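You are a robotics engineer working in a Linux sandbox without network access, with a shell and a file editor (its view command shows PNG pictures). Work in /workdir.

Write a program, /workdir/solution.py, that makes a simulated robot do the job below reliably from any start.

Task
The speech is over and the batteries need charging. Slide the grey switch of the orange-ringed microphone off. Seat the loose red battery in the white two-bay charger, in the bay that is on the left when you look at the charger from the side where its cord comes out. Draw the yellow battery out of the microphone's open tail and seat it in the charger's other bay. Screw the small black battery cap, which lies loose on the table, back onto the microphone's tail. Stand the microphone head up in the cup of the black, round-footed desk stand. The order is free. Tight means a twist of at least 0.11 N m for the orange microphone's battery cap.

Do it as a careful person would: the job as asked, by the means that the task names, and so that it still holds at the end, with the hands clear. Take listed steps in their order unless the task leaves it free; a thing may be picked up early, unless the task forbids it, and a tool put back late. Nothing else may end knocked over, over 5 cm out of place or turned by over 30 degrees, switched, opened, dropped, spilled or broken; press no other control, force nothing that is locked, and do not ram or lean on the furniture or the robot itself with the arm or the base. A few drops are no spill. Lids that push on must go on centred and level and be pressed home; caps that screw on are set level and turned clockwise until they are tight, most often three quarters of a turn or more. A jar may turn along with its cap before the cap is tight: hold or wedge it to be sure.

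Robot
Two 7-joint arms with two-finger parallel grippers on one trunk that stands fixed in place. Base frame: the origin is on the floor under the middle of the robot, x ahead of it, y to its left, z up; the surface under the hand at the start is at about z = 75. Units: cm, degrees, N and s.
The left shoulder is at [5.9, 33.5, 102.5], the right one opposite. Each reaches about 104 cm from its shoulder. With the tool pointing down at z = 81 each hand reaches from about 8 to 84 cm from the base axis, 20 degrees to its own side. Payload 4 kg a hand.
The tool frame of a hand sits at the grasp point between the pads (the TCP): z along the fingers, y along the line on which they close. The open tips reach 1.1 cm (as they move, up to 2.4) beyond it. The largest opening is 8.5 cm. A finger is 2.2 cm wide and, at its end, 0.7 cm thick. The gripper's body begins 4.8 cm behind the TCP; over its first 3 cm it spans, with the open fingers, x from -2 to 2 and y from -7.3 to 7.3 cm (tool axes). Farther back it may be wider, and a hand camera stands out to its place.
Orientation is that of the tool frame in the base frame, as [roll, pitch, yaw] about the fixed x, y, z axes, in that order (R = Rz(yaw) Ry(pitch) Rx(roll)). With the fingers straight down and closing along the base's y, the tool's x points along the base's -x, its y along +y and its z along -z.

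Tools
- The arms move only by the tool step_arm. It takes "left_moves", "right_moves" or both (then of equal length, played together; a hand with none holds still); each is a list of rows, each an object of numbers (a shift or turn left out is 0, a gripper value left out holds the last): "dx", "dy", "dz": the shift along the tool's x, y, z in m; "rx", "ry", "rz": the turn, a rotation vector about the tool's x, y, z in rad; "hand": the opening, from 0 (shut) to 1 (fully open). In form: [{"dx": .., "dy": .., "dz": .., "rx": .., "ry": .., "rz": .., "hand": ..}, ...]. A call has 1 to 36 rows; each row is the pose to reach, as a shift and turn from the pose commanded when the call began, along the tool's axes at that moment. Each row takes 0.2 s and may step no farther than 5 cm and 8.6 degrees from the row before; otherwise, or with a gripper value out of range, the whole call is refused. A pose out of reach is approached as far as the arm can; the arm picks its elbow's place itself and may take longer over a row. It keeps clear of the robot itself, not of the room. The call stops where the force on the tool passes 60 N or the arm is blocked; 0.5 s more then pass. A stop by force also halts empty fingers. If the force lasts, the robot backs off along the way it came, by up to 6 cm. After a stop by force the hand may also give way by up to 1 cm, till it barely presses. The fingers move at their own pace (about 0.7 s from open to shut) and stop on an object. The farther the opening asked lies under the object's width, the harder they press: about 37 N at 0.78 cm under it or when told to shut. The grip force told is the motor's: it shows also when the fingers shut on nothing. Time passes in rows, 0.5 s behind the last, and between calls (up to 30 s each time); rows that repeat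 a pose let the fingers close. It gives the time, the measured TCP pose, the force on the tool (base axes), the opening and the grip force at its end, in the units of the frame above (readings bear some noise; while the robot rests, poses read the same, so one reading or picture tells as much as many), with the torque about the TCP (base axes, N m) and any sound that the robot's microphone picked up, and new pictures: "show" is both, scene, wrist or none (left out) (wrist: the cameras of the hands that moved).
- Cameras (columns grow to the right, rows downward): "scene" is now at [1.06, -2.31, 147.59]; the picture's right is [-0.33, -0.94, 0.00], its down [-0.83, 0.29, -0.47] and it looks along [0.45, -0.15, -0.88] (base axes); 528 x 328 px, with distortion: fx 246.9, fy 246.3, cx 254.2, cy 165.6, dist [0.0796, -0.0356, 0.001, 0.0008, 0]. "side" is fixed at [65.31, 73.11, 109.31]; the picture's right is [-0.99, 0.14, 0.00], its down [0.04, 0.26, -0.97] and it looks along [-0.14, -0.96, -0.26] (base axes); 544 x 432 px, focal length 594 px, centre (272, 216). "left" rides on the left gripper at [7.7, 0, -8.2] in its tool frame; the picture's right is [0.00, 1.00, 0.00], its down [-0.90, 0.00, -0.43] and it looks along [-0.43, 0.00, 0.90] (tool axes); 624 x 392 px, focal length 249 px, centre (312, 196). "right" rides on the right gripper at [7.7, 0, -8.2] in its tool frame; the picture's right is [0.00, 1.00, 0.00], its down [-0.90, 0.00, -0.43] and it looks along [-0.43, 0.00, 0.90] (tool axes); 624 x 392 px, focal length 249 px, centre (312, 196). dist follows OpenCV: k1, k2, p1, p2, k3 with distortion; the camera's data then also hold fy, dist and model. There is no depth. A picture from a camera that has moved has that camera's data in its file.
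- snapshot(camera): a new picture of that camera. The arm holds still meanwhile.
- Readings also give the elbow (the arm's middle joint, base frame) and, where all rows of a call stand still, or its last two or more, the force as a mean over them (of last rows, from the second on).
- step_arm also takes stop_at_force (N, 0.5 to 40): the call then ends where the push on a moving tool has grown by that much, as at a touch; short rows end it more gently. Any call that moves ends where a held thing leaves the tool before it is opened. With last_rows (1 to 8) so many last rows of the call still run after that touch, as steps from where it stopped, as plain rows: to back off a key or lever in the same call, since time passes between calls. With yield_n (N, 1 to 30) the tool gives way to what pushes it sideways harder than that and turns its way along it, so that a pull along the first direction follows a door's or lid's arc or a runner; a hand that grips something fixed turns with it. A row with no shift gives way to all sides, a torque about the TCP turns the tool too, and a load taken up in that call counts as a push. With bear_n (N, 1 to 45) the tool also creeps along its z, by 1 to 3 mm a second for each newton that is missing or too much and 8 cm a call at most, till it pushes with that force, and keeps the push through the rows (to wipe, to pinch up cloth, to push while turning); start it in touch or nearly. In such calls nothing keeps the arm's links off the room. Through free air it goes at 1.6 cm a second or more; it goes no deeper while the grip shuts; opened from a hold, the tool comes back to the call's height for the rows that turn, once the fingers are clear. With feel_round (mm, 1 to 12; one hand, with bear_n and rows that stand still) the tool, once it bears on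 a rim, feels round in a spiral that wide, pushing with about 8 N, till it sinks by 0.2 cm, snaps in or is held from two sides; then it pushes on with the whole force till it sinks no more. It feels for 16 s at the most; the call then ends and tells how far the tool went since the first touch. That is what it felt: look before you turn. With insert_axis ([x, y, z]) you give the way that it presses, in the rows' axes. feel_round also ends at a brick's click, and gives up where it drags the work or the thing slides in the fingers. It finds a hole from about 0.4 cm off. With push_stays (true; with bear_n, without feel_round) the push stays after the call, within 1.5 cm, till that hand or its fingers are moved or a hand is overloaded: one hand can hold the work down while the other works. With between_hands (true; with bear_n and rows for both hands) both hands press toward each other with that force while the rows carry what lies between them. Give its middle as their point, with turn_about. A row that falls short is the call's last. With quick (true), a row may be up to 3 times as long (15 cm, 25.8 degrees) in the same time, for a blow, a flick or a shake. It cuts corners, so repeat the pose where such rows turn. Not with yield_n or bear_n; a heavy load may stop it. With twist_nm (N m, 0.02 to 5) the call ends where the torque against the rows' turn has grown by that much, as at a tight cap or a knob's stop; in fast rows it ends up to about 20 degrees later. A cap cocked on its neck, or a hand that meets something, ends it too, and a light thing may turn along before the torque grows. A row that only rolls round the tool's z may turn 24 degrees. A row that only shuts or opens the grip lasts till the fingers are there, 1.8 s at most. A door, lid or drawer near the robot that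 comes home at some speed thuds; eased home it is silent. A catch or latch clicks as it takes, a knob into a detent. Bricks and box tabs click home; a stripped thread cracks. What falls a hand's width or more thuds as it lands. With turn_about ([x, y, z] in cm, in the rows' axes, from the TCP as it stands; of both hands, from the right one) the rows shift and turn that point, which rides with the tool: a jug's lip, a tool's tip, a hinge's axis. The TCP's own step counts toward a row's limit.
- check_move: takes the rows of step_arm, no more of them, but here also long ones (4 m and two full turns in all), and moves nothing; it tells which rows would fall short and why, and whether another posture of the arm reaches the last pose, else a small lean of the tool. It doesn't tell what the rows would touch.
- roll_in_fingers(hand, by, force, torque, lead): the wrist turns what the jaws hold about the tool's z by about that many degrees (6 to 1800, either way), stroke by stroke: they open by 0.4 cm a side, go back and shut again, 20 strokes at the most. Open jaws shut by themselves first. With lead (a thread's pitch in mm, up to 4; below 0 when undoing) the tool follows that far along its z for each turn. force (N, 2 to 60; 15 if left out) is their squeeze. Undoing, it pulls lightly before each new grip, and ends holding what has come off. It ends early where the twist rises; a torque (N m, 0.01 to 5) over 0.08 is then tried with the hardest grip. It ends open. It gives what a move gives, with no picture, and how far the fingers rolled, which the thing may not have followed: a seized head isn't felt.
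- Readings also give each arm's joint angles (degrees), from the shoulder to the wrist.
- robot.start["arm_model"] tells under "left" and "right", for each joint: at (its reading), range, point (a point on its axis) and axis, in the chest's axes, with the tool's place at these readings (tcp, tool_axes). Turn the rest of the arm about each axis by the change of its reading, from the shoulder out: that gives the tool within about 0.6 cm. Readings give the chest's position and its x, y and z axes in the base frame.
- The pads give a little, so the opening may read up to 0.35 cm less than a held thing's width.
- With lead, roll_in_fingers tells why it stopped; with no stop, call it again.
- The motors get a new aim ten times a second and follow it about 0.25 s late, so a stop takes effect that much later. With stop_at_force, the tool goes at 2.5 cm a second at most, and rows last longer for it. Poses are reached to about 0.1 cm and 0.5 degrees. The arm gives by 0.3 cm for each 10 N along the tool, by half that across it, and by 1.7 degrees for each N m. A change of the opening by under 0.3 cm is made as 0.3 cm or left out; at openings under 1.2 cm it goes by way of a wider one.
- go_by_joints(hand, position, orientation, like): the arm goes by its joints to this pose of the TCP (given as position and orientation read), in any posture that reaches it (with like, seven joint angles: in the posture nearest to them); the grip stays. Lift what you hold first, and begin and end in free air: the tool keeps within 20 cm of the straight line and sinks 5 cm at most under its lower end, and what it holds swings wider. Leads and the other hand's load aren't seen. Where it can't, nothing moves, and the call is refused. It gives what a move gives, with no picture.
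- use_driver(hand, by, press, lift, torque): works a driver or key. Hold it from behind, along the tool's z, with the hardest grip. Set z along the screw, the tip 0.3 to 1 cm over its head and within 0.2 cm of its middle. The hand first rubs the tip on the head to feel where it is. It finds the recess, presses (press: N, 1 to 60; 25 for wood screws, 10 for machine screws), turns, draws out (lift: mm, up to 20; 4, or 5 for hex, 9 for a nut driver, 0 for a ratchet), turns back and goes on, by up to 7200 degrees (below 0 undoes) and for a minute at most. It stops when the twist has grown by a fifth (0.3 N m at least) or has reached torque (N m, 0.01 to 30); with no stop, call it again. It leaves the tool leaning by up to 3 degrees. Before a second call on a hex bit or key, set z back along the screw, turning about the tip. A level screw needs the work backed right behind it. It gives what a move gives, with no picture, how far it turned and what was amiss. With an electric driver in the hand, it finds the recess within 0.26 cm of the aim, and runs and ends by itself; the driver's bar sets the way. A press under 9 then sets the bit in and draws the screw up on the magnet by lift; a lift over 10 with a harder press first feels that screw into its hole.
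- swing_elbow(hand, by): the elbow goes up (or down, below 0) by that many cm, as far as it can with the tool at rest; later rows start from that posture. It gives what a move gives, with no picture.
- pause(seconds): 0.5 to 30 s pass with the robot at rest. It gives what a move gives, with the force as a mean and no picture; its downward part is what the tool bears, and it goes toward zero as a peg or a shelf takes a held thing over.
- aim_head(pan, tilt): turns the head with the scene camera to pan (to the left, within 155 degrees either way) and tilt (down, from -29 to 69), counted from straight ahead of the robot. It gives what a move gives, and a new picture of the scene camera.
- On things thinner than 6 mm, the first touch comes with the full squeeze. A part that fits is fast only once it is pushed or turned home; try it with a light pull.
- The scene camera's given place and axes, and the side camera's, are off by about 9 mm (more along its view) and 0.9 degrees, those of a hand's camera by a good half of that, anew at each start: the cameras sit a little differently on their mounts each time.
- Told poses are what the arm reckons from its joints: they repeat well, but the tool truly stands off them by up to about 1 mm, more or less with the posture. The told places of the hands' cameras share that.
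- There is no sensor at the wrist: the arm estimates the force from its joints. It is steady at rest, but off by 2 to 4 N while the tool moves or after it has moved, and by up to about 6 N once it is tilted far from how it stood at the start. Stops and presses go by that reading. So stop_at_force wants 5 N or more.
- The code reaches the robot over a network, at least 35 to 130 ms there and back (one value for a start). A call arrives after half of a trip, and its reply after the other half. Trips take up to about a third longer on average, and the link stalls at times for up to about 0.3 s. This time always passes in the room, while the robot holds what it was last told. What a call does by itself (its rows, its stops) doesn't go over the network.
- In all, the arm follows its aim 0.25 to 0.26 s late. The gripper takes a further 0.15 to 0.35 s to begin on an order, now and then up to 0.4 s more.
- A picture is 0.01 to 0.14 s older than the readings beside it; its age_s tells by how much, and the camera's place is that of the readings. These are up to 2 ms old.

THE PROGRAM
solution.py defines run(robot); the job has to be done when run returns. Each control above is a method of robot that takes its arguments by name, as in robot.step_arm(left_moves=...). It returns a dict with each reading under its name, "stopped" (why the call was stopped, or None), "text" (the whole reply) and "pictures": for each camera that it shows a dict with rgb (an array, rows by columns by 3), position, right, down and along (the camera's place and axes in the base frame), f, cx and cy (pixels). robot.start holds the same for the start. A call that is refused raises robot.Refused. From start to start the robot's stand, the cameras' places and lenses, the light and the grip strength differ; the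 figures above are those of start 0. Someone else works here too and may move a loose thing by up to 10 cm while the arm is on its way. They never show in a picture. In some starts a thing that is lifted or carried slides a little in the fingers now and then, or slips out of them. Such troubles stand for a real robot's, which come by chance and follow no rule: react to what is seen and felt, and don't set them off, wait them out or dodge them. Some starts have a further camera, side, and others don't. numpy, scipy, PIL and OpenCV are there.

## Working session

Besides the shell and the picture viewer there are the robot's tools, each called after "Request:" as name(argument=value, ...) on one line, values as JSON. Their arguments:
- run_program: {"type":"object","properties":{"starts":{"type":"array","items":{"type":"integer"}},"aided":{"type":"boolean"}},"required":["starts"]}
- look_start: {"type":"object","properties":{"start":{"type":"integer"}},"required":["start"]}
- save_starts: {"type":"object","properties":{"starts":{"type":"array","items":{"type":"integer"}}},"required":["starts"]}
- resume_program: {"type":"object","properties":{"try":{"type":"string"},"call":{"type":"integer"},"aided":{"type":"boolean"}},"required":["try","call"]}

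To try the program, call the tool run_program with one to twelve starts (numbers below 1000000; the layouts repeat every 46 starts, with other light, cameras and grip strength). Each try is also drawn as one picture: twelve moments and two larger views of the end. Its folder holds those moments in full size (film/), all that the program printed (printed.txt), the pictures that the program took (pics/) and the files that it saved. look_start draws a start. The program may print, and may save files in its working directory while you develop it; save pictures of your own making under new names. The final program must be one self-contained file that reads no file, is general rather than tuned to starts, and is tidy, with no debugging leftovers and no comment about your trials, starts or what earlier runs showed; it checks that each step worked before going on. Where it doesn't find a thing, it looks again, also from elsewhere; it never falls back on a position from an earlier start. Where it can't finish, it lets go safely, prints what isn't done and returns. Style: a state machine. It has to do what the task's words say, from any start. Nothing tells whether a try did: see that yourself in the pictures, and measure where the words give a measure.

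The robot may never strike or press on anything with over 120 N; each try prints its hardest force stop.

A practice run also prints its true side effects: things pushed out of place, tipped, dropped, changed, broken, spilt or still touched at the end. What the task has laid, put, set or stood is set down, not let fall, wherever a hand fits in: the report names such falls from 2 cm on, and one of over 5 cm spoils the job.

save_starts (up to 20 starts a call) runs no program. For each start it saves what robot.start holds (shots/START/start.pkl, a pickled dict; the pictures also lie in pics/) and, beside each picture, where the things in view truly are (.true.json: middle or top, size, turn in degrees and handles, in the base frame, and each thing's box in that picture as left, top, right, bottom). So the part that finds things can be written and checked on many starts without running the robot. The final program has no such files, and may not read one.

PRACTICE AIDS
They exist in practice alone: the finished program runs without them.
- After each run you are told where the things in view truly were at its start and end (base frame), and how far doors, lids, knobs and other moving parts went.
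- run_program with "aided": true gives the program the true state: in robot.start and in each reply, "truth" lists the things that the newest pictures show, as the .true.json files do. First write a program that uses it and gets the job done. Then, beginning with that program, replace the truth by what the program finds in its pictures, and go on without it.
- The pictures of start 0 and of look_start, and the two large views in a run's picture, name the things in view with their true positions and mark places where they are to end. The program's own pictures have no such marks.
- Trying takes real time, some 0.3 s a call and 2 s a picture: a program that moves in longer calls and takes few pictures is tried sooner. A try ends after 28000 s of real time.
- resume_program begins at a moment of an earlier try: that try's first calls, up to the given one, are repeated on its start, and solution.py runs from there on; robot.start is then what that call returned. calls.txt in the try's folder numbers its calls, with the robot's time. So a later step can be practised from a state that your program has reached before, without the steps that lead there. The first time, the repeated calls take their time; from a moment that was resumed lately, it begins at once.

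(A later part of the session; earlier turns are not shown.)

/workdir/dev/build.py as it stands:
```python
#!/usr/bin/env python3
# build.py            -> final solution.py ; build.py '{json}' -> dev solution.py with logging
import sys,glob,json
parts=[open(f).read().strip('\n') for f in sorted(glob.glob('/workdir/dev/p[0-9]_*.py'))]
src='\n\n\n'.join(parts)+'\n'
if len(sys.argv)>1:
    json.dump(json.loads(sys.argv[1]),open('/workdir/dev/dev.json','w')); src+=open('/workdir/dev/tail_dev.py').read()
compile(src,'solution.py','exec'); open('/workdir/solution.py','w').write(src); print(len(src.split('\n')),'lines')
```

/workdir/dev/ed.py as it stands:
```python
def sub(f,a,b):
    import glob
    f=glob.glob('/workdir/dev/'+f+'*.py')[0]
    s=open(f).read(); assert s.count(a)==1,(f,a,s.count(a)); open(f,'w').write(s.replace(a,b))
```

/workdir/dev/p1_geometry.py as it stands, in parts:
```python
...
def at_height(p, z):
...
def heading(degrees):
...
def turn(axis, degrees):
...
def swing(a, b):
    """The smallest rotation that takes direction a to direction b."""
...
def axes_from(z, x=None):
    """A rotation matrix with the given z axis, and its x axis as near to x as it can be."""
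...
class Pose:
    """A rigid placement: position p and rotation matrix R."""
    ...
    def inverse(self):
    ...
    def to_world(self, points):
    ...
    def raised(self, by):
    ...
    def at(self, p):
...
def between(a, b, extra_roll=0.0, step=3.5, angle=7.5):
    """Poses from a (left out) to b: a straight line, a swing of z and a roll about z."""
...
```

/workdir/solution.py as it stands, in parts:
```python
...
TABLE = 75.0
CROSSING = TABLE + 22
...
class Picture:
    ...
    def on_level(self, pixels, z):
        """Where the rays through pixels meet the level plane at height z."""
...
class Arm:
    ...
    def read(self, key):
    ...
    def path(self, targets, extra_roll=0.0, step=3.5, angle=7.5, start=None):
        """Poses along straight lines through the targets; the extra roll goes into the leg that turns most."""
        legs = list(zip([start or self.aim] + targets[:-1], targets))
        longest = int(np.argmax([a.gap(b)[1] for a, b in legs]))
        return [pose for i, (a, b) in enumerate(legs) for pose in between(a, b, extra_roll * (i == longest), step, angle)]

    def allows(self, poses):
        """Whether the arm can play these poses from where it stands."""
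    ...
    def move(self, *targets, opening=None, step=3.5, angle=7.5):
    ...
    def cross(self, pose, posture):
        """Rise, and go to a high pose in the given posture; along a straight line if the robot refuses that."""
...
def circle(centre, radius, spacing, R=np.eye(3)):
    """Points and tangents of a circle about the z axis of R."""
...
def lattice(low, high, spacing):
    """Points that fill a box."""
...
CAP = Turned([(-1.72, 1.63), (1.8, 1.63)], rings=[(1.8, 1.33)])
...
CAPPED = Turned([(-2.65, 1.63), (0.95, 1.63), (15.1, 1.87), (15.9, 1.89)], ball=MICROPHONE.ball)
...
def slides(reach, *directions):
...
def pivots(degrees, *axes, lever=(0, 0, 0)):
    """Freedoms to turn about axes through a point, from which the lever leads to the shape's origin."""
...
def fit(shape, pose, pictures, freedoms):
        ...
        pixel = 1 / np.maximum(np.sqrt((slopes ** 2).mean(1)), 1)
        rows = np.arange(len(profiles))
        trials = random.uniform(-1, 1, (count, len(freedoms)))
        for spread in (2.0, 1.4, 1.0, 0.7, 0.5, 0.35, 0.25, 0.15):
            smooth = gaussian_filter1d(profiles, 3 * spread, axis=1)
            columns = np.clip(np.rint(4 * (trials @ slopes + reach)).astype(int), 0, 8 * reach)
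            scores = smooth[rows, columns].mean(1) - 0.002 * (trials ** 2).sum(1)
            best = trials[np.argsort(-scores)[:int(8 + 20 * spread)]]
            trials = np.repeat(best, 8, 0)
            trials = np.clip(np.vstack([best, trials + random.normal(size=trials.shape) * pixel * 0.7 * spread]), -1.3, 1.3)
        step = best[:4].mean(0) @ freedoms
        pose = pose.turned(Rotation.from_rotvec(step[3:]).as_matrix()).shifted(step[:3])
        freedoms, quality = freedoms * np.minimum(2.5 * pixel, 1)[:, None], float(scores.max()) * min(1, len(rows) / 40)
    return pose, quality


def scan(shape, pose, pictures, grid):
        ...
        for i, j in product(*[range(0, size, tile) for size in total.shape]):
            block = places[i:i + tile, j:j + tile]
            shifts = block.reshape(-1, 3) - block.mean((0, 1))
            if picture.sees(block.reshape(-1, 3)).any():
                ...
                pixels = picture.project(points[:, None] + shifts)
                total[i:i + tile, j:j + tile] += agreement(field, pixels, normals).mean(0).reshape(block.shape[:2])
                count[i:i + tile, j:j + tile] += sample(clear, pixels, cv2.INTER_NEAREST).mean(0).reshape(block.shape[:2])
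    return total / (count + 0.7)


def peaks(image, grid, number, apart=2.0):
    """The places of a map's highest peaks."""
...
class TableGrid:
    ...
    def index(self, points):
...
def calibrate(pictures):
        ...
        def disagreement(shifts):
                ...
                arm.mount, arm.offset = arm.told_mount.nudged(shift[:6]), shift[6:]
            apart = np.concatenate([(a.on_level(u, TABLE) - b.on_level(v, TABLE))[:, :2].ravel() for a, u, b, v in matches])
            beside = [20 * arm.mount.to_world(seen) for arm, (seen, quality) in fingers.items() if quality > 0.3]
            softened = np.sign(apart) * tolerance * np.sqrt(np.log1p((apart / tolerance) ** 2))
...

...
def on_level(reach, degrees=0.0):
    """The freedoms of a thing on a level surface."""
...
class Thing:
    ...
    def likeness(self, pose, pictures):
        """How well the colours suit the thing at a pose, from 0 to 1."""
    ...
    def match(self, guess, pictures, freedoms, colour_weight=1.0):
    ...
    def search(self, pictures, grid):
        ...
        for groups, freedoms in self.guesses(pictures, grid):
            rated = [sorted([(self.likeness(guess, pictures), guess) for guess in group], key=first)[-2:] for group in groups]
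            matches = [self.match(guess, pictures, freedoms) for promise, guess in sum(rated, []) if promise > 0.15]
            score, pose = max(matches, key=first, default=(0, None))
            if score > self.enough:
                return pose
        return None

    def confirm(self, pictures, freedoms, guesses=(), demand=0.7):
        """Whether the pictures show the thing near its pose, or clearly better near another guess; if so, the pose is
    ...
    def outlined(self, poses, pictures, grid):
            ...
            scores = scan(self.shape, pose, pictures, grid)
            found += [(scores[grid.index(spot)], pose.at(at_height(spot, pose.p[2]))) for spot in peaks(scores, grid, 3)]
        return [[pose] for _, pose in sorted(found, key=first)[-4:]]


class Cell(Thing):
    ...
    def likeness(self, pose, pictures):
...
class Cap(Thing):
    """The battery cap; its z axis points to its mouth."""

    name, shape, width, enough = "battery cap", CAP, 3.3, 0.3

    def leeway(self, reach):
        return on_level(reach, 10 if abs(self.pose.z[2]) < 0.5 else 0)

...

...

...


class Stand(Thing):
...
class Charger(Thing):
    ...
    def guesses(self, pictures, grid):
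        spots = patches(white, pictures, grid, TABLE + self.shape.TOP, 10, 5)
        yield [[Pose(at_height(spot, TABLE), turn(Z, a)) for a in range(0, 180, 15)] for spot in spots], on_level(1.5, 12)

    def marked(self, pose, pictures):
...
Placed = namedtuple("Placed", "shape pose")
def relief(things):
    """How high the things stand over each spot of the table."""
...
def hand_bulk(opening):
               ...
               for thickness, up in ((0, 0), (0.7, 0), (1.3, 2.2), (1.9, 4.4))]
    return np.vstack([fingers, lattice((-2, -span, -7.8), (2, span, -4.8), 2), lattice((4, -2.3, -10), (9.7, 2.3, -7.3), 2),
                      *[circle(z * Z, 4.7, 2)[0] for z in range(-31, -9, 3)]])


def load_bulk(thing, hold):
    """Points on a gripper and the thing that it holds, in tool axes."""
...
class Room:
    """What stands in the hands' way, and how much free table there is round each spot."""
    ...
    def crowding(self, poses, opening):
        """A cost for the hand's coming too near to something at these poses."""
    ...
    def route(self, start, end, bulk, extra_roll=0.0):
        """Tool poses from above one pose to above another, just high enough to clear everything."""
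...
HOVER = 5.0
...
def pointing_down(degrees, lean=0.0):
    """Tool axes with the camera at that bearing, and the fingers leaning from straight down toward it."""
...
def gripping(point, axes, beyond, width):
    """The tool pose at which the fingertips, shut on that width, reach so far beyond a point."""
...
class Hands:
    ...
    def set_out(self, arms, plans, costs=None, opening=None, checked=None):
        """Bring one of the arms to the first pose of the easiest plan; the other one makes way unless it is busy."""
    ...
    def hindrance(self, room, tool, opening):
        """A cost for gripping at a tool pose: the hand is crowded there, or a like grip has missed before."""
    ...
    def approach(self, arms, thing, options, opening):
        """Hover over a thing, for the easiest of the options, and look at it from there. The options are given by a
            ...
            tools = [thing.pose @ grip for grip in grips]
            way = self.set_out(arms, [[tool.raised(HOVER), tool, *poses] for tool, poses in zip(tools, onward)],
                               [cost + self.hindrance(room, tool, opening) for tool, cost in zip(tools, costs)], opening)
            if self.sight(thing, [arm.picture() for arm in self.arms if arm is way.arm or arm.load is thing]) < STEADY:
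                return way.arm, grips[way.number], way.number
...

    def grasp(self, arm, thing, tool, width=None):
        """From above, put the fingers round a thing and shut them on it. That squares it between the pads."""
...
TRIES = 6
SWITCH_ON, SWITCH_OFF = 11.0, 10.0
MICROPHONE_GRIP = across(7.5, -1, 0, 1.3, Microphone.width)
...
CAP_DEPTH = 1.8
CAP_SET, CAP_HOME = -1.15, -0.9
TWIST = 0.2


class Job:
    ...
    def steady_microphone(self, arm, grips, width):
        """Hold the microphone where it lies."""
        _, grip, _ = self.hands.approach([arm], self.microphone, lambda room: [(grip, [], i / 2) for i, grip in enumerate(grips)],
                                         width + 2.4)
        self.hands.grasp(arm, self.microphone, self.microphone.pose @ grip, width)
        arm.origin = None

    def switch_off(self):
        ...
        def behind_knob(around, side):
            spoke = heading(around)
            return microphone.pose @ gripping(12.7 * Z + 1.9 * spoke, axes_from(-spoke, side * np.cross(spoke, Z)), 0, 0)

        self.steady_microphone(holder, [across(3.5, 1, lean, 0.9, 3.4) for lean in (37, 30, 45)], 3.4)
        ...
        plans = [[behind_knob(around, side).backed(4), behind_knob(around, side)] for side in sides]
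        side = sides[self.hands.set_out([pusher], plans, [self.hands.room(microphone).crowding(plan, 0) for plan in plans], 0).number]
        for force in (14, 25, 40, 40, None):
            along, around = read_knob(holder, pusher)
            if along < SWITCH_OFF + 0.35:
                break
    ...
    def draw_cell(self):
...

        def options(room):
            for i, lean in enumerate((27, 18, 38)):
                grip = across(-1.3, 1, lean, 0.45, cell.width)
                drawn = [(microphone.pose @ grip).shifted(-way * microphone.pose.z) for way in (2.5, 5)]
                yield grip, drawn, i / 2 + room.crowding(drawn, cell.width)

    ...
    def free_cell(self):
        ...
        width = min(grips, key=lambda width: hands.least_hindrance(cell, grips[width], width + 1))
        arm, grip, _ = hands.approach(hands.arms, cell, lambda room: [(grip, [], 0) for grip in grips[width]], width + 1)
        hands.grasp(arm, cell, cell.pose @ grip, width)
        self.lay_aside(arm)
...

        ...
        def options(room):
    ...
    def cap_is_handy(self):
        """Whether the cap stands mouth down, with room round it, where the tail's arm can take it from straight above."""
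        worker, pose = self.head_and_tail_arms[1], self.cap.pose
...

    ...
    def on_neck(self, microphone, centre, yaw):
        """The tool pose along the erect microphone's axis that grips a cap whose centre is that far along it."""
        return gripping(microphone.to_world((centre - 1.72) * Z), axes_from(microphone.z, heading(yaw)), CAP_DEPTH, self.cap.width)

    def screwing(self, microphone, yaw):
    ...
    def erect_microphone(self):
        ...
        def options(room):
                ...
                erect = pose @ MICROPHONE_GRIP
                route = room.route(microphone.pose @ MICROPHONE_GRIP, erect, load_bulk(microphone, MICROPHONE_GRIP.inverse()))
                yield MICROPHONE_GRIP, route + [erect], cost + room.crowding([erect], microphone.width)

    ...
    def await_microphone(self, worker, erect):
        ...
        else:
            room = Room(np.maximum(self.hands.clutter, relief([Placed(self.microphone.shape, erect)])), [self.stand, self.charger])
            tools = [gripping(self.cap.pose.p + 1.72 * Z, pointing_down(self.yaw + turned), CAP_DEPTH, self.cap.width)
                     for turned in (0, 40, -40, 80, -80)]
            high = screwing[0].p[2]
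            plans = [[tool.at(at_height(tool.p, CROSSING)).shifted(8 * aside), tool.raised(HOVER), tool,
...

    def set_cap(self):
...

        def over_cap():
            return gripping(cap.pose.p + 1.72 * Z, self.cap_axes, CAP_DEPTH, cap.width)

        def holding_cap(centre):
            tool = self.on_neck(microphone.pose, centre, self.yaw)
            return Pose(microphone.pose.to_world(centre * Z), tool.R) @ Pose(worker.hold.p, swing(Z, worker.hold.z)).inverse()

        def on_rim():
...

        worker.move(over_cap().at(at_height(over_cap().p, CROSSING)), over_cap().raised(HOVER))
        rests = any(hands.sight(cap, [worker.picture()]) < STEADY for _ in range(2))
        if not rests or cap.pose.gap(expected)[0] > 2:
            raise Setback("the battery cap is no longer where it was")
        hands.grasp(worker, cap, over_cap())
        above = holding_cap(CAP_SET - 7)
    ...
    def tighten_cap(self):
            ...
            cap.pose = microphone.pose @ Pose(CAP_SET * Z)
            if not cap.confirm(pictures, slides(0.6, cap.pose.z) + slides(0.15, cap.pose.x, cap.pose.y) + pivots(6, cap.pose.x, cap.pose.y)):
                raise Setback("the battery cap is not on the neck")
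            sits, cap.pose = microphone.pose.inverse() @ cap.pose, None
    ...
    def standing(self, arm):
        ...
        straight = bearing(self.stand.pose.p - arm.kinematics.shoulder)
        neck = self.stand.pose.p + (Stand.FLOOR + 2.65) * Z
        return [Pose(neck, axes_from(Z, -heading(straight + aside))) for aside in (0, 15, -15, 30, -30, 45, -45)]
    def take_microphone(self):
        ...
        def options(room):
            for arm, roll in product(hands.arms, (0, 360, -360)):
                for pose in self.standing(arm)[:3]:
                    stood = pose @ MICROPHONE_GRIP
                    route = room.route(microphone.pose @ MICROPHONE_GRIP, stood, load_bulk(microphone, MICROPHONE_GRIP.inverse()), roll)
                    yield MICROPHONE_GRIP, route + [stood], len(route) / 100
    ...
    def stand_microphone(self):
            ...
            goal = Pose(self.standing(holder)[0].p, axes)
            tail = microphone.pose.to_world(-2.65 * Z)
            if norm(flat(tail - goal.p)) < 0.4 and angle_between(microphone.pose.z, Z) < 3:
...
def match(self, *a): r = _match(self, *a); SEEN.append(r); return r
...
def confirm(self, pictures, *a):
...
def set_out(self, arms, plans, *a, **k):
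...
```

```bash
cd /workdir/dev; mkdir -p bak1 && cp p[0-9]_*.py bak1/; python3 - <<'E'
from ed import sub
sub('p3','''        return [pose for i, (a, b) in enumerate(legs) for pose in between(a, b, extra_roll * (i == longest), step, angle)]
''','''        return [pose for i, (a, b) in enumerate(legs)
                for pose in between(a, b, extra_roll * (i == longest), step, angle)]
''')
sub('p4','''            trials = np.repeat(best, 8, 0)
            trials = np.clip(np.vstack([best, trials + random.normal(size=trials.shape) * pixel * 0.7 * spread]), -1.3, 1.3)
''','''            scattered = random.normal(np.repeat(best, 8, 0), 0.7 * spread * pixel)
            trials = np.clip(np.vstack([best, scattered]), -1.3, 1.3)
''')
sub('p4','''            block = places[i:i + tile, j:j + tile]
''','''            part = np.s_[i:i + tile, j:j + tile]
            block = places[part]
''')
sub('p4','total[i:i + tile, j:j + tile] +=','total[part] +=')
sub('p4','count[i:i + tile, j:j + tile] +=','count[part] +=')
sub('p5','''            apart = np.concatenate([(a.on_level(u, TABLE) - b.on_level(v, TABLE))[:, :2].ravel() for a, u, b, v in matches])
''','''            apart = np.vstack([a.on_level(u, TABLE) - b.on_level(v, TABLE) for a, u, b, v in matches])[:, :2].ravel()
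''')
sub('p6','''            rated = [sorted([(self.likeness(guess, pictures), guess) for guess in group], key=first)[-2:] for group in groups]
            matches = [self.match(guess, pictures, freedoms) for promise, guess in sum(rated, []) if promise > 0.15]
''','''            rated = [sorted([(self.likeness(guess, pictures), guess) for guess in group], key=first)
                     for group in groups]
            matches = [self.match(guess, pictures, freedoms)
                       for group in rated for promise, guess in group[-2:] if promise > 0.15]
''')
sub('p6','''            found += [(scores[grid.index(spot)], pose.at(at_height(spot, pose.p[2]))) for spot in peaks(scores, grid, 3)]
''','''            for spot in peaks(scores, grid, 3):
                found.append((scores[grid.index(spot)], pose.at(at_height(spot, pose.p[2]))))
''')
sub('p6','''        yield [[Pose(at_height(spot, TABLE), turn(Z, a)) for a in range(0, 180, 15)] for spot in spots], on_level(1.5, 12)
''','''        groups = [[Pose(at_height(spot, TABLE), turn(Z, a)) for a in range(0, 180, 15)] for spot in spots]
        yield groups, on_level(1.5, 12)
''')
sub('p7','''    return np.vstack([fingers, lattice((-2, -span, -7.8), (2, span, -4.8), 2), lattice((4, -2.3, -10), (9.7, 2.3, -7.3), 2),
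                      *[circle(z * Z, 4.7, 2)[0] for z in range(-31, -9, 3)]])
''','''    body, camera = lattice((-2, -span, -7.8), (2, span, -4.8), 2), lattice((4, -2.3, -10), (9.7, 2.3, -7.3), 2)
    wrist = [circle(z * Z, 4.7, 2)[0] for z in range(-31, -9, 3)]
    return np.vstack([fingers, body, camera, *wrist])
''')
sub('p8','''            way = self.set_out(arms, [[tool.raised(HOVER), tool, *poses] for tool, poses in zip(tools, onward)],
                               [cost + self.hindrance(room, tool, opening) for tool, cost in zip(tools, costs)], opening)
''','''            plans = [[tool.raised(HOVER), tool, *poses] for tool, poses in zip(tools, onward)]
            costs = [cost + self.hindrance(room, tool, opening) for tool, cost in zip(tools, costs)]
            way = self.set_out(arms, plans, costs, opening)
''')
sub('p9','''        _, grip, _ = self.hands.approach([arm], self.microphone, lambda room: [(grip, [], i / 2) for i, grip in enumerate(grips)],
                                         width + 2.4)
''','''        options = [(grip, [], i / 2) for i, grip in enumerate(grips)]
        _, grip, _ = self.hands.approach([arm], self.microphone, lambda room: options, width + 2.4)
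''')
sub('p9','''            return microphone.pose @ gripping(12.7 * Z + 1.9 * spoke, axes_from(-spoke, side * np.cross(spoke, Z)), 0, 0)
''','''            axes = axes_from(-spoke, side * np.cross(spoke, Z))
            return microphone.pose @ gripping(12.7 * Z + 1.9 * spoke, axes, 0, 0)
''')
sub('p9','''        side = sides[self.hands.set_out([pusher], plans, [self.hands.room(microphone).crowding(plan, 0) for plan in plans], 0).number]
''','''        costs = [self.hands.room(microphone).crowding(plan, 0) for plan in plans]
        side = sides[self.hands.set_out([pusher], plans, costs, opening=0).number]
''')
sub('p9','''        arm, grip, _ = hands.approach(hands.arms, cell, lambda room: [(grip, [], 0) for grip in grips[width]], width + 1)
''','''        options = [(grip, [], 0) for grip in grips[width]]
        arm, grip, _ = hands.approach(hands.arms, cell, lambda room: options, width + 1)
''')
sub('p9','''"""Whether the cap stands mouth down, with room round it, where the tail's arm can take it from straight above."""''','''"""Whether the cap stands mouth down, with room round it, where the tail's arm can take it from above."""''')
sub('p9','''        return gripping(microphone.to_world((centre - 1.72) * Z), axes_from(microphone.z, heading(yaw)), CAP_DEPTH, self.cap.width)
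''','''        top = microphone.to_world((centre - Cap.BACK) * Z)
        return gripping(top, axes_from(microphone.z, heading(yaw)), CAP_DEPTH, self.cap.width)

    def round_cap(self, axes):
        """The tool pose that grips the cap where it stands."""
        return gripping(self.cap.pose.p + Cap.BACK * Z, axes, CAP_DEPTH, self.cap.width)
''')
sub('p9','''            tools = [gripping(self.cap.pose.p + 1.72 * Z, pointing_down(self.yaw + turned), CAP_DEPTH, self.cap.width)
                     for turned in (0, 40, -40, 80, -80)]
''','''            tools = [self.round_cap(pointing_down(self.yaw + turned)) for turned in (0, 40, -40, 80, -80)]
''')
sub('p9','''        def over_cap():
            return gripping(cap.pose.p + 1.72 * Z, self.cap_axes, CAP_DEPTH, cap.width)

''','')
sub('p9','''        worker.move(over_cap().at(at_height(over_cap().p, CROSSING)), over_cap().raised(HOVER))
''','''        tool = self.round_cap(self.cap_axes)
        worker.move(tool.at(at_height(tool.p, CROSSING)), tool.raised(HOVER))
''')
sub('p9','hands.grasp(worker, cap, over_cap())','hands.grasp(worker, cap, self.round_cap(self.cap_axes))')
sub('p6','''    name, shape, width, enough = "battery cap", CAP, 3.3, 0.3
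''','''    name, shape, width, enough = "battery cap", CAP, 3.3, 0.3
    BACK = 1.72
''')
sub('p6','''    """The battery cap; its z axis points to its mouth."""''','''    """The battery cap; its z axis points to its mouth, and its closed end lies BACK behind its origin."""''')
sub('p9','''                route = room.route(microphone.pose @ MICROPHONE_GRIP, erect, load_bulk(microphone, MICROPHONE_GRIP.inverse()))
''','''                route = room.route(microphone.pose @ MICROPHONE_GRIP, erect, bulk)
''')
sub('p9','''        def options(room):
            for pose, _, cost in stands:
''','''        def options(room):
            bulk = load_bulk(microphone, MICROPHONE_GRIP.inverse())
            for pose, _, cost in stands:
''')
sub('p9','''            room = Room(np.maximum(self.hands.clutter, relief([Placed(self.microphone.shape, erect)])), [self.stand, self.charger])
''','''            others = [thing for thing in (self.stand, self.charger) if thing.pose]
            room = Room(self.hands.clutter, [Placed(self.microphone.shape, erect), *others])
''')
sub('p9','''            tool = self.on_neck(microphone.pose, centre, self.yaw)
            return Pose(microphone.pose.to_world(centre * Z), tool.R) @ Pose(worker.hold.p, swing(Z, worker.hold.z)).inverse()
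''','''            held = Pose(microphone.pose.to_world(centre * Z), self.on_neck(microphone.pose, centre, self.yaw).R)
            return held @ Pose(worker.hold.p, swing(Z, worker.hold.z)).inverse()
''')
sub('p9','''            if not cap.confirm(pictures, slides(0.6, cap.pose.z) + slides(0.15, cap.pose.x, cap.pose.y) + pivots(6, cap.pose.x, cap.pose.y)):
''','''            sideways = cap.pose.x, cap.pose.y
            if not cap.confirm(pictures, slides(0.6, cap.pose.z) + slides(0.15, *sideways) + pivots(6, *sideways)):
''')
sub('p9','''            for arm, roll in product(hands.arms, (0, 360, -360)):
''','''            bulk = load_bulk(microphone, MICROPHONE_GRIP.inverse())
            for arm, roll in product(hands.arms, (0, 360, -360)):
''')
sub('p9','stood, load_bulk(microphone, MICROPHONE_GRIP.inverse()), roll)','stood, bulk, roll)')
sub('p9','''CAP_SET, CAP_HOME = -1.15, -0.9
''','''CAP_SET, CAP_HOME = -1.15, -0.9
TAIL = -CAPPED.profile[0, 0]
''')
sub('p9','(Stand.FLOOR + 2.65)','(Stand.FLOOR + TAIL)')
sub('p9','to_world(-2.65 * Z)','to_world(-TAIL * Z)')
sub('p9','SWITCH_ON, SWITCH_OFF = 11.0, 10.0','KNOB_OFF = 10.0')
sub('p9','if along < SWITCH_OFF + 0.35','if along < KNOB_OFF + 0.35')
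s=open('p1_geometry.py').read()
open('p1_geometry.py','w').write('''"""Switch a microphone off, charge two batteries, screw the battery cap on and stand the microphone in its stand.

The hand cameras find each thing by fitting its outline to the pictures. The state machine at the end of the file
takes up one goal after the other, checks it, and looks at the table afresh whenever a step has not worked.
"""

'''+s)
E
awk 'length>120 {print FILENAME":"FNR": "$0}' p[0-9]_*.py; ./build.py; python3 -m pyflakes ../solution.py 2>&1 | head; grep -n "SWITCH_ON\|open(" ../solution.py
```

```text
1955 lines
python3.13: No module named pyflakes
```

Request:
run_program(starts=[100,101,102])

```text
start 100: the program ran to its end; ended at 458 s after 237 calls; force stops 0; side effects: none; picture: runs/037_start100/film.png
truly, at the start (base frame, cm): orange microphone switch middle [65.0, -11.9, 79.3], slid to 1.0 (shut 0.0, open 1.0); rechargeable cell middle [60.4, 12.5, 75.7], turned -170.0 degrees; right charger bay top [48.0, 16.7, 76.8], turned 90.0 degrees; rechargeable cell middle [65.0, -2.0, 76.6], turned -90.0 degrees; left charger bay top [48.0, 11.3, 76.8], turned 90.0 degrees; orange-ringed microphone middle [65.0, -11.3, 77.1], turned -90.0 degrees; cup of the desk stand top [82.0, 20.0, 77.0], turned 180.0 degrees; reset key middle [46.0, -31.2, 80.8], slid to -0.0 (shut 0.0, open 0.2); timer plug middle [30.0, -10.0, 79.2], turned 180.0 degrees; cell charger middle [48.0, 14.0, 76.5], turned 90.0 degrees; charger cord middle [33.2, 16.3, 76.5]; start and stop key middle [46.0, -35.8, 80.8], slid to -0.0 (shut 0.0, open 0.2); timer cord middle [34.0, -19.9, 76.5]; charger plug middle [30.0, 0.0, 79.2], turned 180.0 degrees; pen pot middle [32.0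, 37.0, 79.9], turned 180.0 degrees; applause cassette middle [53.2, 31.0, 75.6], turned -90.0 degrees
truly, at the end (base frame, cm): orange microphone switch middle [80.3, 18.6, 89.6], slid to -0.0 (shut 0.0, open 1.0); rechargeable cell middle [48.7, 16.5, 77.5], turned 91.0 degrees; right charger bay top [48.6, 16.6, 76.8], turned 90.0 degrees; rechargeable cell middle [48.6, 11.1, 77.5], turned 89.0 degrees; left charger bay top [48.6, 11.2, 76.8], turned 90.0 degrees; orange-ringed microphone middle [82.0, 19.9, 89.9], turned 39.0 degrees; cup of the desk stand top [82.0, 20.0, 77.0], turned 180.0 degrees; rubber stamp middle [66.0, 25.0, 78.8], turned -90.0 degrees; orange microphone's battery cap middle [82.0, 19.9, 78.8], turned -24.0 degrees; microphone desk stand middle [82.0, 20.0, 79.8], turned 180.0 degrees; ink pad middle [64.6, 42.0, 75.7], turned 180.0 degrees; ink pad lid middle [57.4, 42.0, 75.5], turned to 175.0 degrees (shut 0.0, open 175.0); applause cassette middle [53.2, 31.0, 75.6], turned -90.0 degrees; cell charger middle [48.6, 13.9, 76.5], turned 90.0 degrees; voting card middle [49.0, 45.0, 75.2], its own corners [[52.1, 40.9, 75.0], [51.5, 49.4, 75.0], [46.0, 49.0, 75.0], [46.6, 40.6, 75.0]], 100% lying open; attendance card middle [66.0, 58.0, 75.0], turned 90.0 degrees
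truly, parts that move: orange microphone switch slides from 0 (shut) to 10 (open) mm: 10 at the start, -0 to 10 on the way, -0 at the end; reset key slides from 0 (shut) to 2 (open) mm: -0 at the start, -0 to -0 on the way, -0 at the end; start and stop key slides from 0 (shut) to 2 (open) mm: -0 at the start, -0 to -0 on the way, -0 at the end; speech length dial turns from 0 (shut) to 180 (open) degrees: 0 at the start, 0 to 0 on the way, 0 at the end; ballot box lid turns from 0 (shut) to 105 (open) degrees: -0 at the start, -0 to -0 on the way, -0 at the end; timer power switch slides from 0 (shut) to 12 (open) mm: 0 at the start, 0 to 0 on the way, 0 at the end; ink pad lid turns from 0 (shut) to 175 (open) degrees: 175 at the start, 175 to 175 on the way, 175 at the end

start 101: the program ran to its end; ended at 514 s after 278 calls; force stops 0; side effects: none; picture: runs/037_start101/film.png
truly, at the start (base frame, cm): orange microphone switch middle [65.0, -16.9, 79.3], slid to 1.0 (shut 0.0, open 1.0); rechargeable cell middle [60.4, 7.5, 75.7], turned -170.0 degrees; right charger bay top [48.0, 11.7, 76.8], turned 90.0 degrees; rechargeable cell middle [65.0, -7.0, 76.6], turned -90.0 degrees; left charger bay top [48.0, 6.3, 76.8], turned 90.0 degrees; orange-ringed microphone middle [65.0, -16.3, 77.1], turned -90.0 degrees; cup of the desk stand top [82.0, 15.0, 77.0], turned 180.0 degrees; timer plug middle [30.0, -15.0, 79.2], turned 180.0 degrees; reset key middle [46.0, -36.2, 80.8], slid to -0.0 (shut 0.0, open 0.2); cell charger middle [48.0, 9.0, 76.5], turned 90.0 degrees; charger cord middle [33.2, 11.3, 76.5]; timer cord middle [34.0, -24.9, 76.5]; pen pot middle [32.0, 32.0, 79.9], turned 180.0 degrees; applause cassette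 middle [53.2, 26.0, 75.6], turned -90.0 degrees; charger plug middle [30.0, -5.0, 79.2], turned 180.0 degrees; start and stop key middle [46.0, -40.8, 80.8], slid to -0.0 (shut 0.0, open 0.2)
truly, at the end (base frame, cm): orange microphone switch middle [80.2, 13.8, 89.6], slid to -0.0 (shut 0.0, open 1.0); rechargeable cell middle [48.6, 11.5, 77.5], turned 90.0 degrees; right charger bay top [48.5, 11.7, 76.8], turned 90.0 degrees; rechargeable cell middle [48.5, 6.3, 77.5], turned 89.0 degrees; left charger bay top [48.5, 6.3, 76.8], turned 90.0 degrees; orange-ringed microphone middle [82.0, 15.0, 89.9], turned 35.0 degrees; cup of the desk stand top [82.0, 15.0, 77.0], turned 180.0 degrees; rubber stamp middle [66.0, 20.0, 78.8], turned -90.0 degrees; orange microphone's battery cap middle [82.0, 15.0, 78.8], turned -29.0 degrees; microphone desk stand middle [82.0, 15.0, 79.8], turned 180.0 degrees; ink pad middle [64.6, 37.0, 75.7], turned 180.0 degrees; ink pad lid middle [57.4, 37.0, 75.5], turned to 175.0 degrees (shut 0.0, open 175.0); applause cassette middle [53.2, 26.0, 75.6], turned -90.0 degrees; cell charger middle [48.5, 9.0, 76.5], turned 90.0 degrees; voting card middle [49.0, 40.0, 75.2], its own corners [[52.1, 35.9, 75.0], [51.5, 44.4, 75.0], [46.0, 44.0, 75.0], [46.6, 35.6, 75.0]], 100% lying open; attendance card middle [66.0, 53.0, 75.0], turned 90.0 degrees
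truly, parts that move: orange microphone switch slides from 0 (shut) to 10 (open) mm: 10 at the start, -0 to 10 on the way, -0 at the end; reset key slides from 0 (shut) to 2 (open) mm: -0 at the start, -0 to -0 on the way, -0 at the end; start and stop key slides from 0 (shut) to 2 (open) mm: -0 at the start, -0 to -0 on the way, -0 at the end; speech length dial turns from 0 (shut) to 180 (open) degrees: 0 at the start, 0 to 0 on the way, 0 at the end; ink pad lid turns from 0 (shut) to 175 (open) degrees: 175 at the start, 175 to 175 on the way, 175 at the end; ballot box lid turns from 0 (shut) to 105 (open) degrees: -0 at the start, -0 to -0 on the way, -0 at the end; timer power switch slides from 0 (shut) to 12 (open) mm: 0 at the start, 0 to 0 on the way, 0 at the end

start 102: the program ran to its end; ended at 563 s after 280 calls; force stops 0; side effects: none; picture: runs/037_start102/film.png
truly, at the start (base frame, cm): orange microphone switch middle [60.0, -16.9, 79.3], slid to 1.0 (shut 0.0, open 1.0); rechargeable cell middle [55.4, 7.5, 75.7], turned -170.0 degrees; right charger bay top [43.0, 11.7, 76.8], turned 90.0 degrees; rechargeable cell middle [60.0, -7.0, 76.6], turned -90.0 degrees; left charger bay top [43.0, 6.3, 76.8], turned 90.0 degrees; orange-ringed microphone middle [60.0, -16.3, 77.1], turned -90.0 degrees; cup of the desk stand top [77.0, 15.0, 77.0], turned 180.0 degrees; reset key middle [41.0, -36.2, 80.8], slid to -0.0 (shut 0.0, open 0.2); start and stop key middle [41.0, -40.8, 80.8], slid to -0.0 (shut 0.0, open 0.2); cell charger middle [43.0, 9.0, 76.5], turned 90.0 degrees; timer power switch middle [45.9, -36.6, 77.5], slid to 0.0 (shut 0.0, open 1.2); applause cassette middle [48.2, 26.0, 75.6], turned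 -90.0 degrees; rubber stamp middle [61.0, 20.0, 78.8], turned -90.0 degrees; charger cord middle [28.2, 11.3, 76.5]; timer cord middle [29.0, -24.9, 76.5]; speech timer middle [38.0, -46.0, 79.3], turned 90.0 degrees
truly, at the end (base frame, cm): orange microphone switch middle [75.4, 13.7, 89.6], slid to -0.0 (shut 0.0, open 1.0); rechargeable cell middle [43.6, 11.5, 77.5], turned -90.0 degrees; right charger bay top [43.6, 11.6, 76.8], turned 90.0 degrees; rechargeable cell middle [43.6, 6.2, 77.5], turned 88.0 degrees; left charger bay top [43.6, 6.2, 76.8], turned 90.0 degrees; orange-ringed microphone middle [77.0, 15.2, 89.9], turned 45.0 degrees; cup of the desk stand top [77.0, 15.0, 77.0], turned 180.0 degrees; rubber stamp middle [61.0, 20.0, 78.8], turned -90.0 degrees; orange microphone's battery cap middle [77.0, 15.2, 78.8], turned -20.0 degrees; ink pad middle [59.6, 37.0, 75.7], turned 180.0 degrees; microphone desk stand middle [77.0, 15.0, 79.7], turned 180.0 degrees; ink pad lid middle [52.4, 37.0, 75.5], turned to 175.0 degrees (shut 0.0, open 175.0); applause cassette middle [48.2, 26.0, 75.6], turned -90.0 degrees; cell charger middle [43.6, 8.9, 76.5], turned 90.0 degrees; voting card middle [44.0, 40.0, 75.2], its own corners [[47.1, 35.9, 75.0], [46.5, 44.4, 75.0], [41.0, 44.0, 75.0], [41.6, 35.6, 75.0]], 100% lying open; attendance card middle [61.0, 53.0, 75.0], turned 90.0 degrees
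truly, parts that move: orange microphone switch slides from 0 (shut) to 10 (open) mm: 10 at the start, -0 to 10 on the way, -0 at the end; reset key slides from 0 (shut) to 2 (open) mm: -0 at the start, -0 to -0 on the way, -0 at the end; start and stop key slides from 0 (shut) to 2 (open) mm: -0 at the start, -0 to -0 on the way, -0 at the end; timer power switch slides from 0 (shut) to 12 (open) mm: 0 at the start, 0 to 0 on the way, 0 at the end; speech length dial turns from 0 (shut) to 180 (open) degrees: 0 at the start, 0 to 0 on the way, 0 at the end; ink pad lid turns from 0 (shut) to 175 (open) degrees: 175 at the start, 175 to 175 on the way, 175 at the end; ballot box lid turns from 0 (shut) to 105 (open) degrees: -0 at the start, -0 to -0 on the way, -0 at the end
Setback in TAKE_CELL: the red battery is not where it was.
```

```bash
cd /workdir; cp solution.py solution_v037.py; ls runs/037_start102 runs/037_start102/film; ls runs/037_start102/pics | wc -l; head -c 1500 runs/037_start101/calls.txt; cat runs/037_start10*/printed.txt
```

```text
runs/037_start102:
calls.txt
film
film.png
pics
printed.txt
solution.py

runs/037_start102/film:
00_0s.png
01_34s.png
02_53s.png
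03_92s.png
04_117s.png
05_150s.png
06_187s.png
07_236s.png
08_296s.png
09_376s.png
10_447s.png
11_563s.png
124
1 8.5 s go_by_joints
2 12.4 s go_by_joints
3 12.5 s snapshot
4 18.6 s go_by_joints
5 18.6 s check_move
6 19.4 s step_arm
7 19.5 s snapshot
8 21.8 s go_by_joints
9 21.8 s snapshot
10 25.9 s go_by_joints
11 25.9 s check_move
12 26.9 s step_arm
13 27.0 s snapshot
14 32.9 s go_by_joints
15 38.6 s go_by_joints
16 38.6 s snapshot
17 44.7 s go_by_joints
18 44.8 s check_move
19 45.6 s step_arm
20 45.7 s snapshot
21 48.0 s go_by_joints
22 48.0 s snapshot
23 52.1 s go_by_joints
24 52.2 s check_move
25 53.1 s step_arm
26 53.3 s snapshot
27 72.9 s go_by_joints
28 78.0 s go_by_joints
29 78.1 s check_move
30 79.7 s step_arm
31 79.7 s snapshot
32 80.9 s step_arm
33 85.6 s step_arm
34 86.8 s step_arm
35 86.9 s snapshot
36 91.5 s go_by_joints
37 91.7 s check_move
38 93.5 s step_arm
39 93.6 s snapshot
40 93.7 s snapshot
41 94.7 s step_arm
42 98.3 s step_arm
43 99.1 s step_arm
44 102.9 s step_arm
45 104.5 s step_arm
46 104.5 s snapshot
47 104.6 s snapshot
48 106.1 s step_arm
49 110.6 s go_by_joints
50 111.8 s step_arm
51 112.9 s step_arm
52 114.8 s step_arm
53 117.2 s go_by_joints
54 117.2 s check_move
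55 118.8 s step_arm
56 119.0 s snapshot
57 119.9 s step_arm
58 124.5 s step_arm
59 125.8 s step_arm
60 125.9 s check_move
61 127.1 s step_arm
62 130.9 s step_arm
63 131.6 s step_arm
64 131.7 s snapshot
65 132.9 s step_arm
66 136.4 s step_arm
67 137.2 s step_arm
68 142.2 s step_arm
69 143.2 s step_arm
70 145.9 s step_arm
71 148.0 s step_arm
72 149.0 s step_arm
73 149.1 s check_move
74 150.0 s stepSetback in TAKE_CELL: the red battery is not where it was.
```

View /workdir/runs/037_start102/film.png

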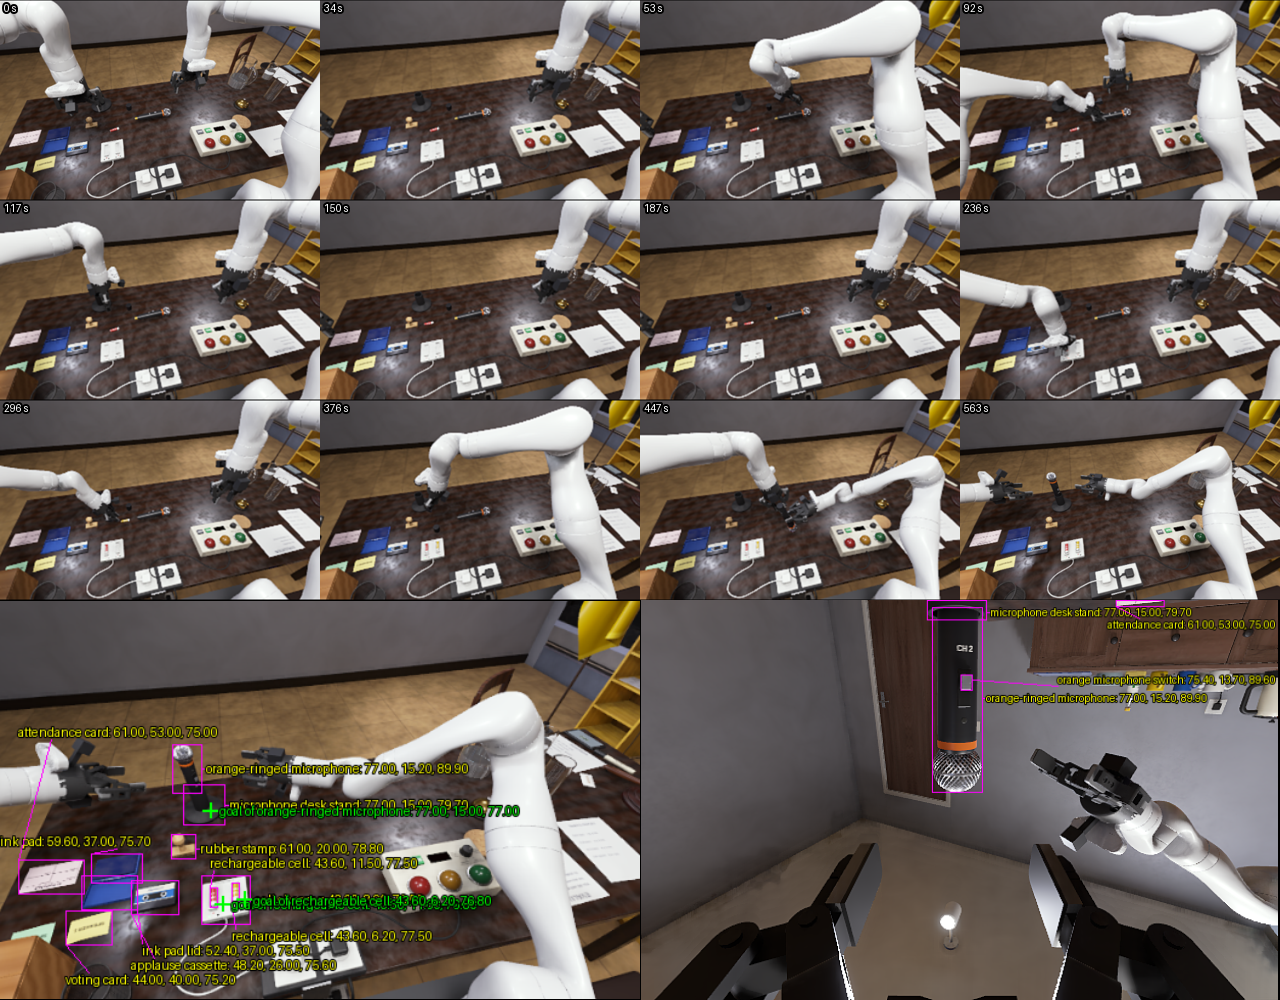

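```bash
cd /workdir/dev; for s in 100 101; do awk '{printf "%s", substr($4,1,2)=="st"?".":(substr($4,1,2)=="sn"?"P":(substr($4,1,2)=="go"?"G":(substr($4,1,2)=="ch"?"c":"R")))}' ../runs/037_start$s/calls.txt; echo; done; ./lg 032_start27 stand_mic 130 22 | grep '^#' | cut -c1-110
```

```text
GGPGc.PGPGc.PGGPGc.PGPGc.PGGc.P...PGc.PP.....PP.G...Gc.P...c...P........c..P.....P.GGc.Pc.P...Gc.PP....c........Gc.P...c...P........c..P.....P.Gc.P...c......GGc.P...Gc.c....P......PP.PP.PP......PP...R..PP..R..PP.Gc.Pc....PP.PP.......PP..
GGPGc.PGPGc.PGGPGc.PGPGc.PGGc.P...PGc.PP.....PP.G...Gc.P...c...P........c..P.....P.GGc.Pc.P...Gc.PP....c........Gc.P...c...P........c..P.....P.GGc.P...c......Gc.P...Gc.c....P......PP.PP.PP......PP..R..PP..R..PP.Gc.Pc....PP.PP....PP....PP....PP....PP....PP....PP....PP.......PP..
#215 t=438 step L [80.25, 24.49, 95.04] [180, -61, -54] F=[-0.1, -1.7, -1.0] w=8.51 
#218 t=441 step R [50.78, -7.28, 96.53] [180, -75, 96] F=[0.8, -4.7, 1.4] w=3.53 
#219 t=446 step R [75.19, 7.25, 96.06] [-96, 33, -22] F=[1.0, -4.1, 1.8] w=3.53 
#220 t=449 step R [86.3, 13.88, 95.76] [137, 90, -162] F=[-1.2, -4.0, 3.4] w=3.53 
#221 t=450 step R [86.32, 13.82, 96.47] [161, 90, -138] F=[-1.4, -5.7, 1.9] w=3.53 
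#224 t=452 step R [86.48, 14.19, 96.02] [147, 90, -152] F=[-0.1, -4.9, 4.2] w=3.53 
#225 t=457 step stop=6 R [86.46, 14.18, 90.61] [154, 90, -145] F=[-2.0, -4.4, 4.3] w=3.53 
#226 t=461 step stop=6 R [86.51, 14.16, 87.04] [144, 90, -155] F=[-2.4, -3.9, 9.8] w=3.53 
#227 t=463 step R [86.51, 14.18, 87.04] [155, 90, -144] F=[-0.7, -4.0, 6.2] w=6.01 
#228 t=465 step R [86.51, 14.18, 87.04] [155, 90, -144] F=[-0.7, -4.2, 6.3] w=7.19 
#229 t=466 step R [83.52, 8.9, 86.53] [-26, 90, 34] F=[-0.5, -2.2, 4.0] w=7.19 
#230 t=468 step R [80.61, 3.66, 94.54] [161, 90, -138] F=[-0.5, -2.8, 5.7] w=7.19 
```

```bash
cd /workdir/dev; ./build.py '{"setbacks":4,"truth":["battery cap","orange-ringed","desk stand"]}'; sed -n '222,262p' ../runs/037_start101/calls.txt | awk '{printf "%s:%s:%s ", $1,$2,substr($4,1,2)}'
```

```text
2067 lines
222:440.2:sn 223:441.9:st 224:442.0:sn 225:442.1:sn 226:443.7:st 227:446.2:st 228:447.1:st 229:447.9:st 230:447.9:sn 231:448.0:sn 232:449.7:st 233:452.0:st 234:453.6:st 235:455.1:st 236:455.1:sn 237:455.2:sn 238:456.9:st 239:462.3:st 240:463.3:st 241:464.1:st 242:464.1:sn 243:464.2:sn 244:465.8:st 245:468.4:st 246:470.0:st 247:471.5:st 248:471.6:sn 249:471.6:sn 250:473.2:st 251:478.5:st 252:479.7:st 253:480.4:st 254:480.5:sn 255:480.6:sn 256:482.2:st 257:484.7:st 258:486.2:st 259:487.8:st 260:487.9:sn 261:487.9:sn 262:489.6:st 
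```

Request:
run_program(starts=[101], aided=true)

```text
start 101: the program ran to its end; ended at 468 s after 236 calls; force stops 0; side effects: none; picture: runs/038_start101/film.png
truly, at the start (base frame, cm): orange microphone switch middle [65.0, -16.9, 79.3], slid to 1.0 (shut 0.0, open 1.0); rechargeable cell middle [60.4, 7.5, 75.7], turned -170.0 degrees; right charger bay top [48.0, 11.7, 76.8], turned 90.0 degrees; rechargeable cell middle [65.0, -7.0, 76.6], turned -90.0 degrees; left charger bay top [48.0, 6.3, 76.8], turned 90.0 degrees; orange-ringed microphone middle [65.0, -16.3, 77.1], turned -90.0 degrees; cup of the desk stand top [82.0, 15.0, 77.0], turned 180.0 degrees; timer plug middle [30.0, -15.0, 79.2], turned 180.0 degrees; reset key middle [46.0, -36.2, 80.8], slid to -0.0 (shut 0.0, open 0.2); cell charger middle [48.0, 9.0, 76.5], turned 90.0 degrees; charger cord middle [33.2, 11.3, 76.5]; timer cord middle [34.0, -24.9, 76.5]; pen pot middle [32.0, 32.0, 79.9], turned 180.0 degrees; applause cassette middle [53.2, 26.0, 75.6], turned -90.0 degrees; charger plug middle [30.0, -5.0, 79.2], turned 180.0 degrees; start and stop key middle [46.0, -40.8, 80.8], slid to -0.0 (shut 0.0, open 0.2)
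truly, at the end (base frame, cm): orange microphone switch middle [81.9, 12.8, 89.6], slid to -0.0 (shut 0.0, open 1.0); rechargeable cell middle [48.7, 11.6, 77.5], turned 91.0 degrees; right charger bay top [48.7, 11.7, 76.8], turned 90.0 degrees; rechargeable cell middle [48.8, 6.2, 77.5], turned -90.0 degrees; left charger bay top [48.7, 6.3, 76.8], turned 90.0 degrees; orange-ringed microphone middle [82.0, 15.0, 89.9], turned 89.0 degrees; cup of the desk stand top [82.0, 15.0, 77.0], turned 180.0 degrees; rubber stamp middle [66.0, 20.0, 78.8], turned -90.0 degrees; orange microphone's battery cap middle [82.0, 15.0, 78.8], turned -20.0 degrees; microphone desk stand middle [82.0, 15.0, 79.8], turned 180.0 degrees; ink pad middle [64.6, 37.0, 75.7], turned 180.0 degrees; ink pad lid middle [57.4, 37.0, 75.5], turned to 175.0 degrees (shut 0.0, open 175.0); applause cassette middle [53.2, 26.0, 75.6], turned -90.0 degrees; cell charger middle [48.7, 9.0, 76.5], turned 90.0 degrees; attendance card middle [66.0, 53.0, 75.0], turned 90.0 degrees; voting card middle [49.0, 40.0, 75.2], its own corners [[52.1, 35.9, 75.0], [51.5, 44.4, 75.0], [46.0, 44.0, 75.0], [46.6, 35.6, 75.0]], 100% lying open
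truly, parts that move: orange microphone switch slides from 0 (shut) to 10 (open) mm: 10 at the start, -0 to 10 on the way, -0 at the end; reset key slides from 0 (shut) to 2 (open) mm: -0 at the start, -0 to -0 on the way, -0 at the end; start and stop key slides from 0 (shut) to 2 (open) mm: -0 at the start, -0 to -0 on the way, -0 at the end; speech length dial turns from 0 (shut) to 180 (open) degrees: 0 at the start, 0 to 0 on the way, 0 at the end; ink pad lid turns from 0 (shut) to 175 (open) degrees: 175 at the start, 175 to 175 on the way, 175 at the end; ballot box lid turns from 0 (shut) to 105 (open) degrees: -0 at the start, -0 to -0 on the way, -0 at the end; timer power switch slides from 0 (shut) to 12 (open) mm: 0 at the start, 0 to 0 on the way, 0 at the end
```

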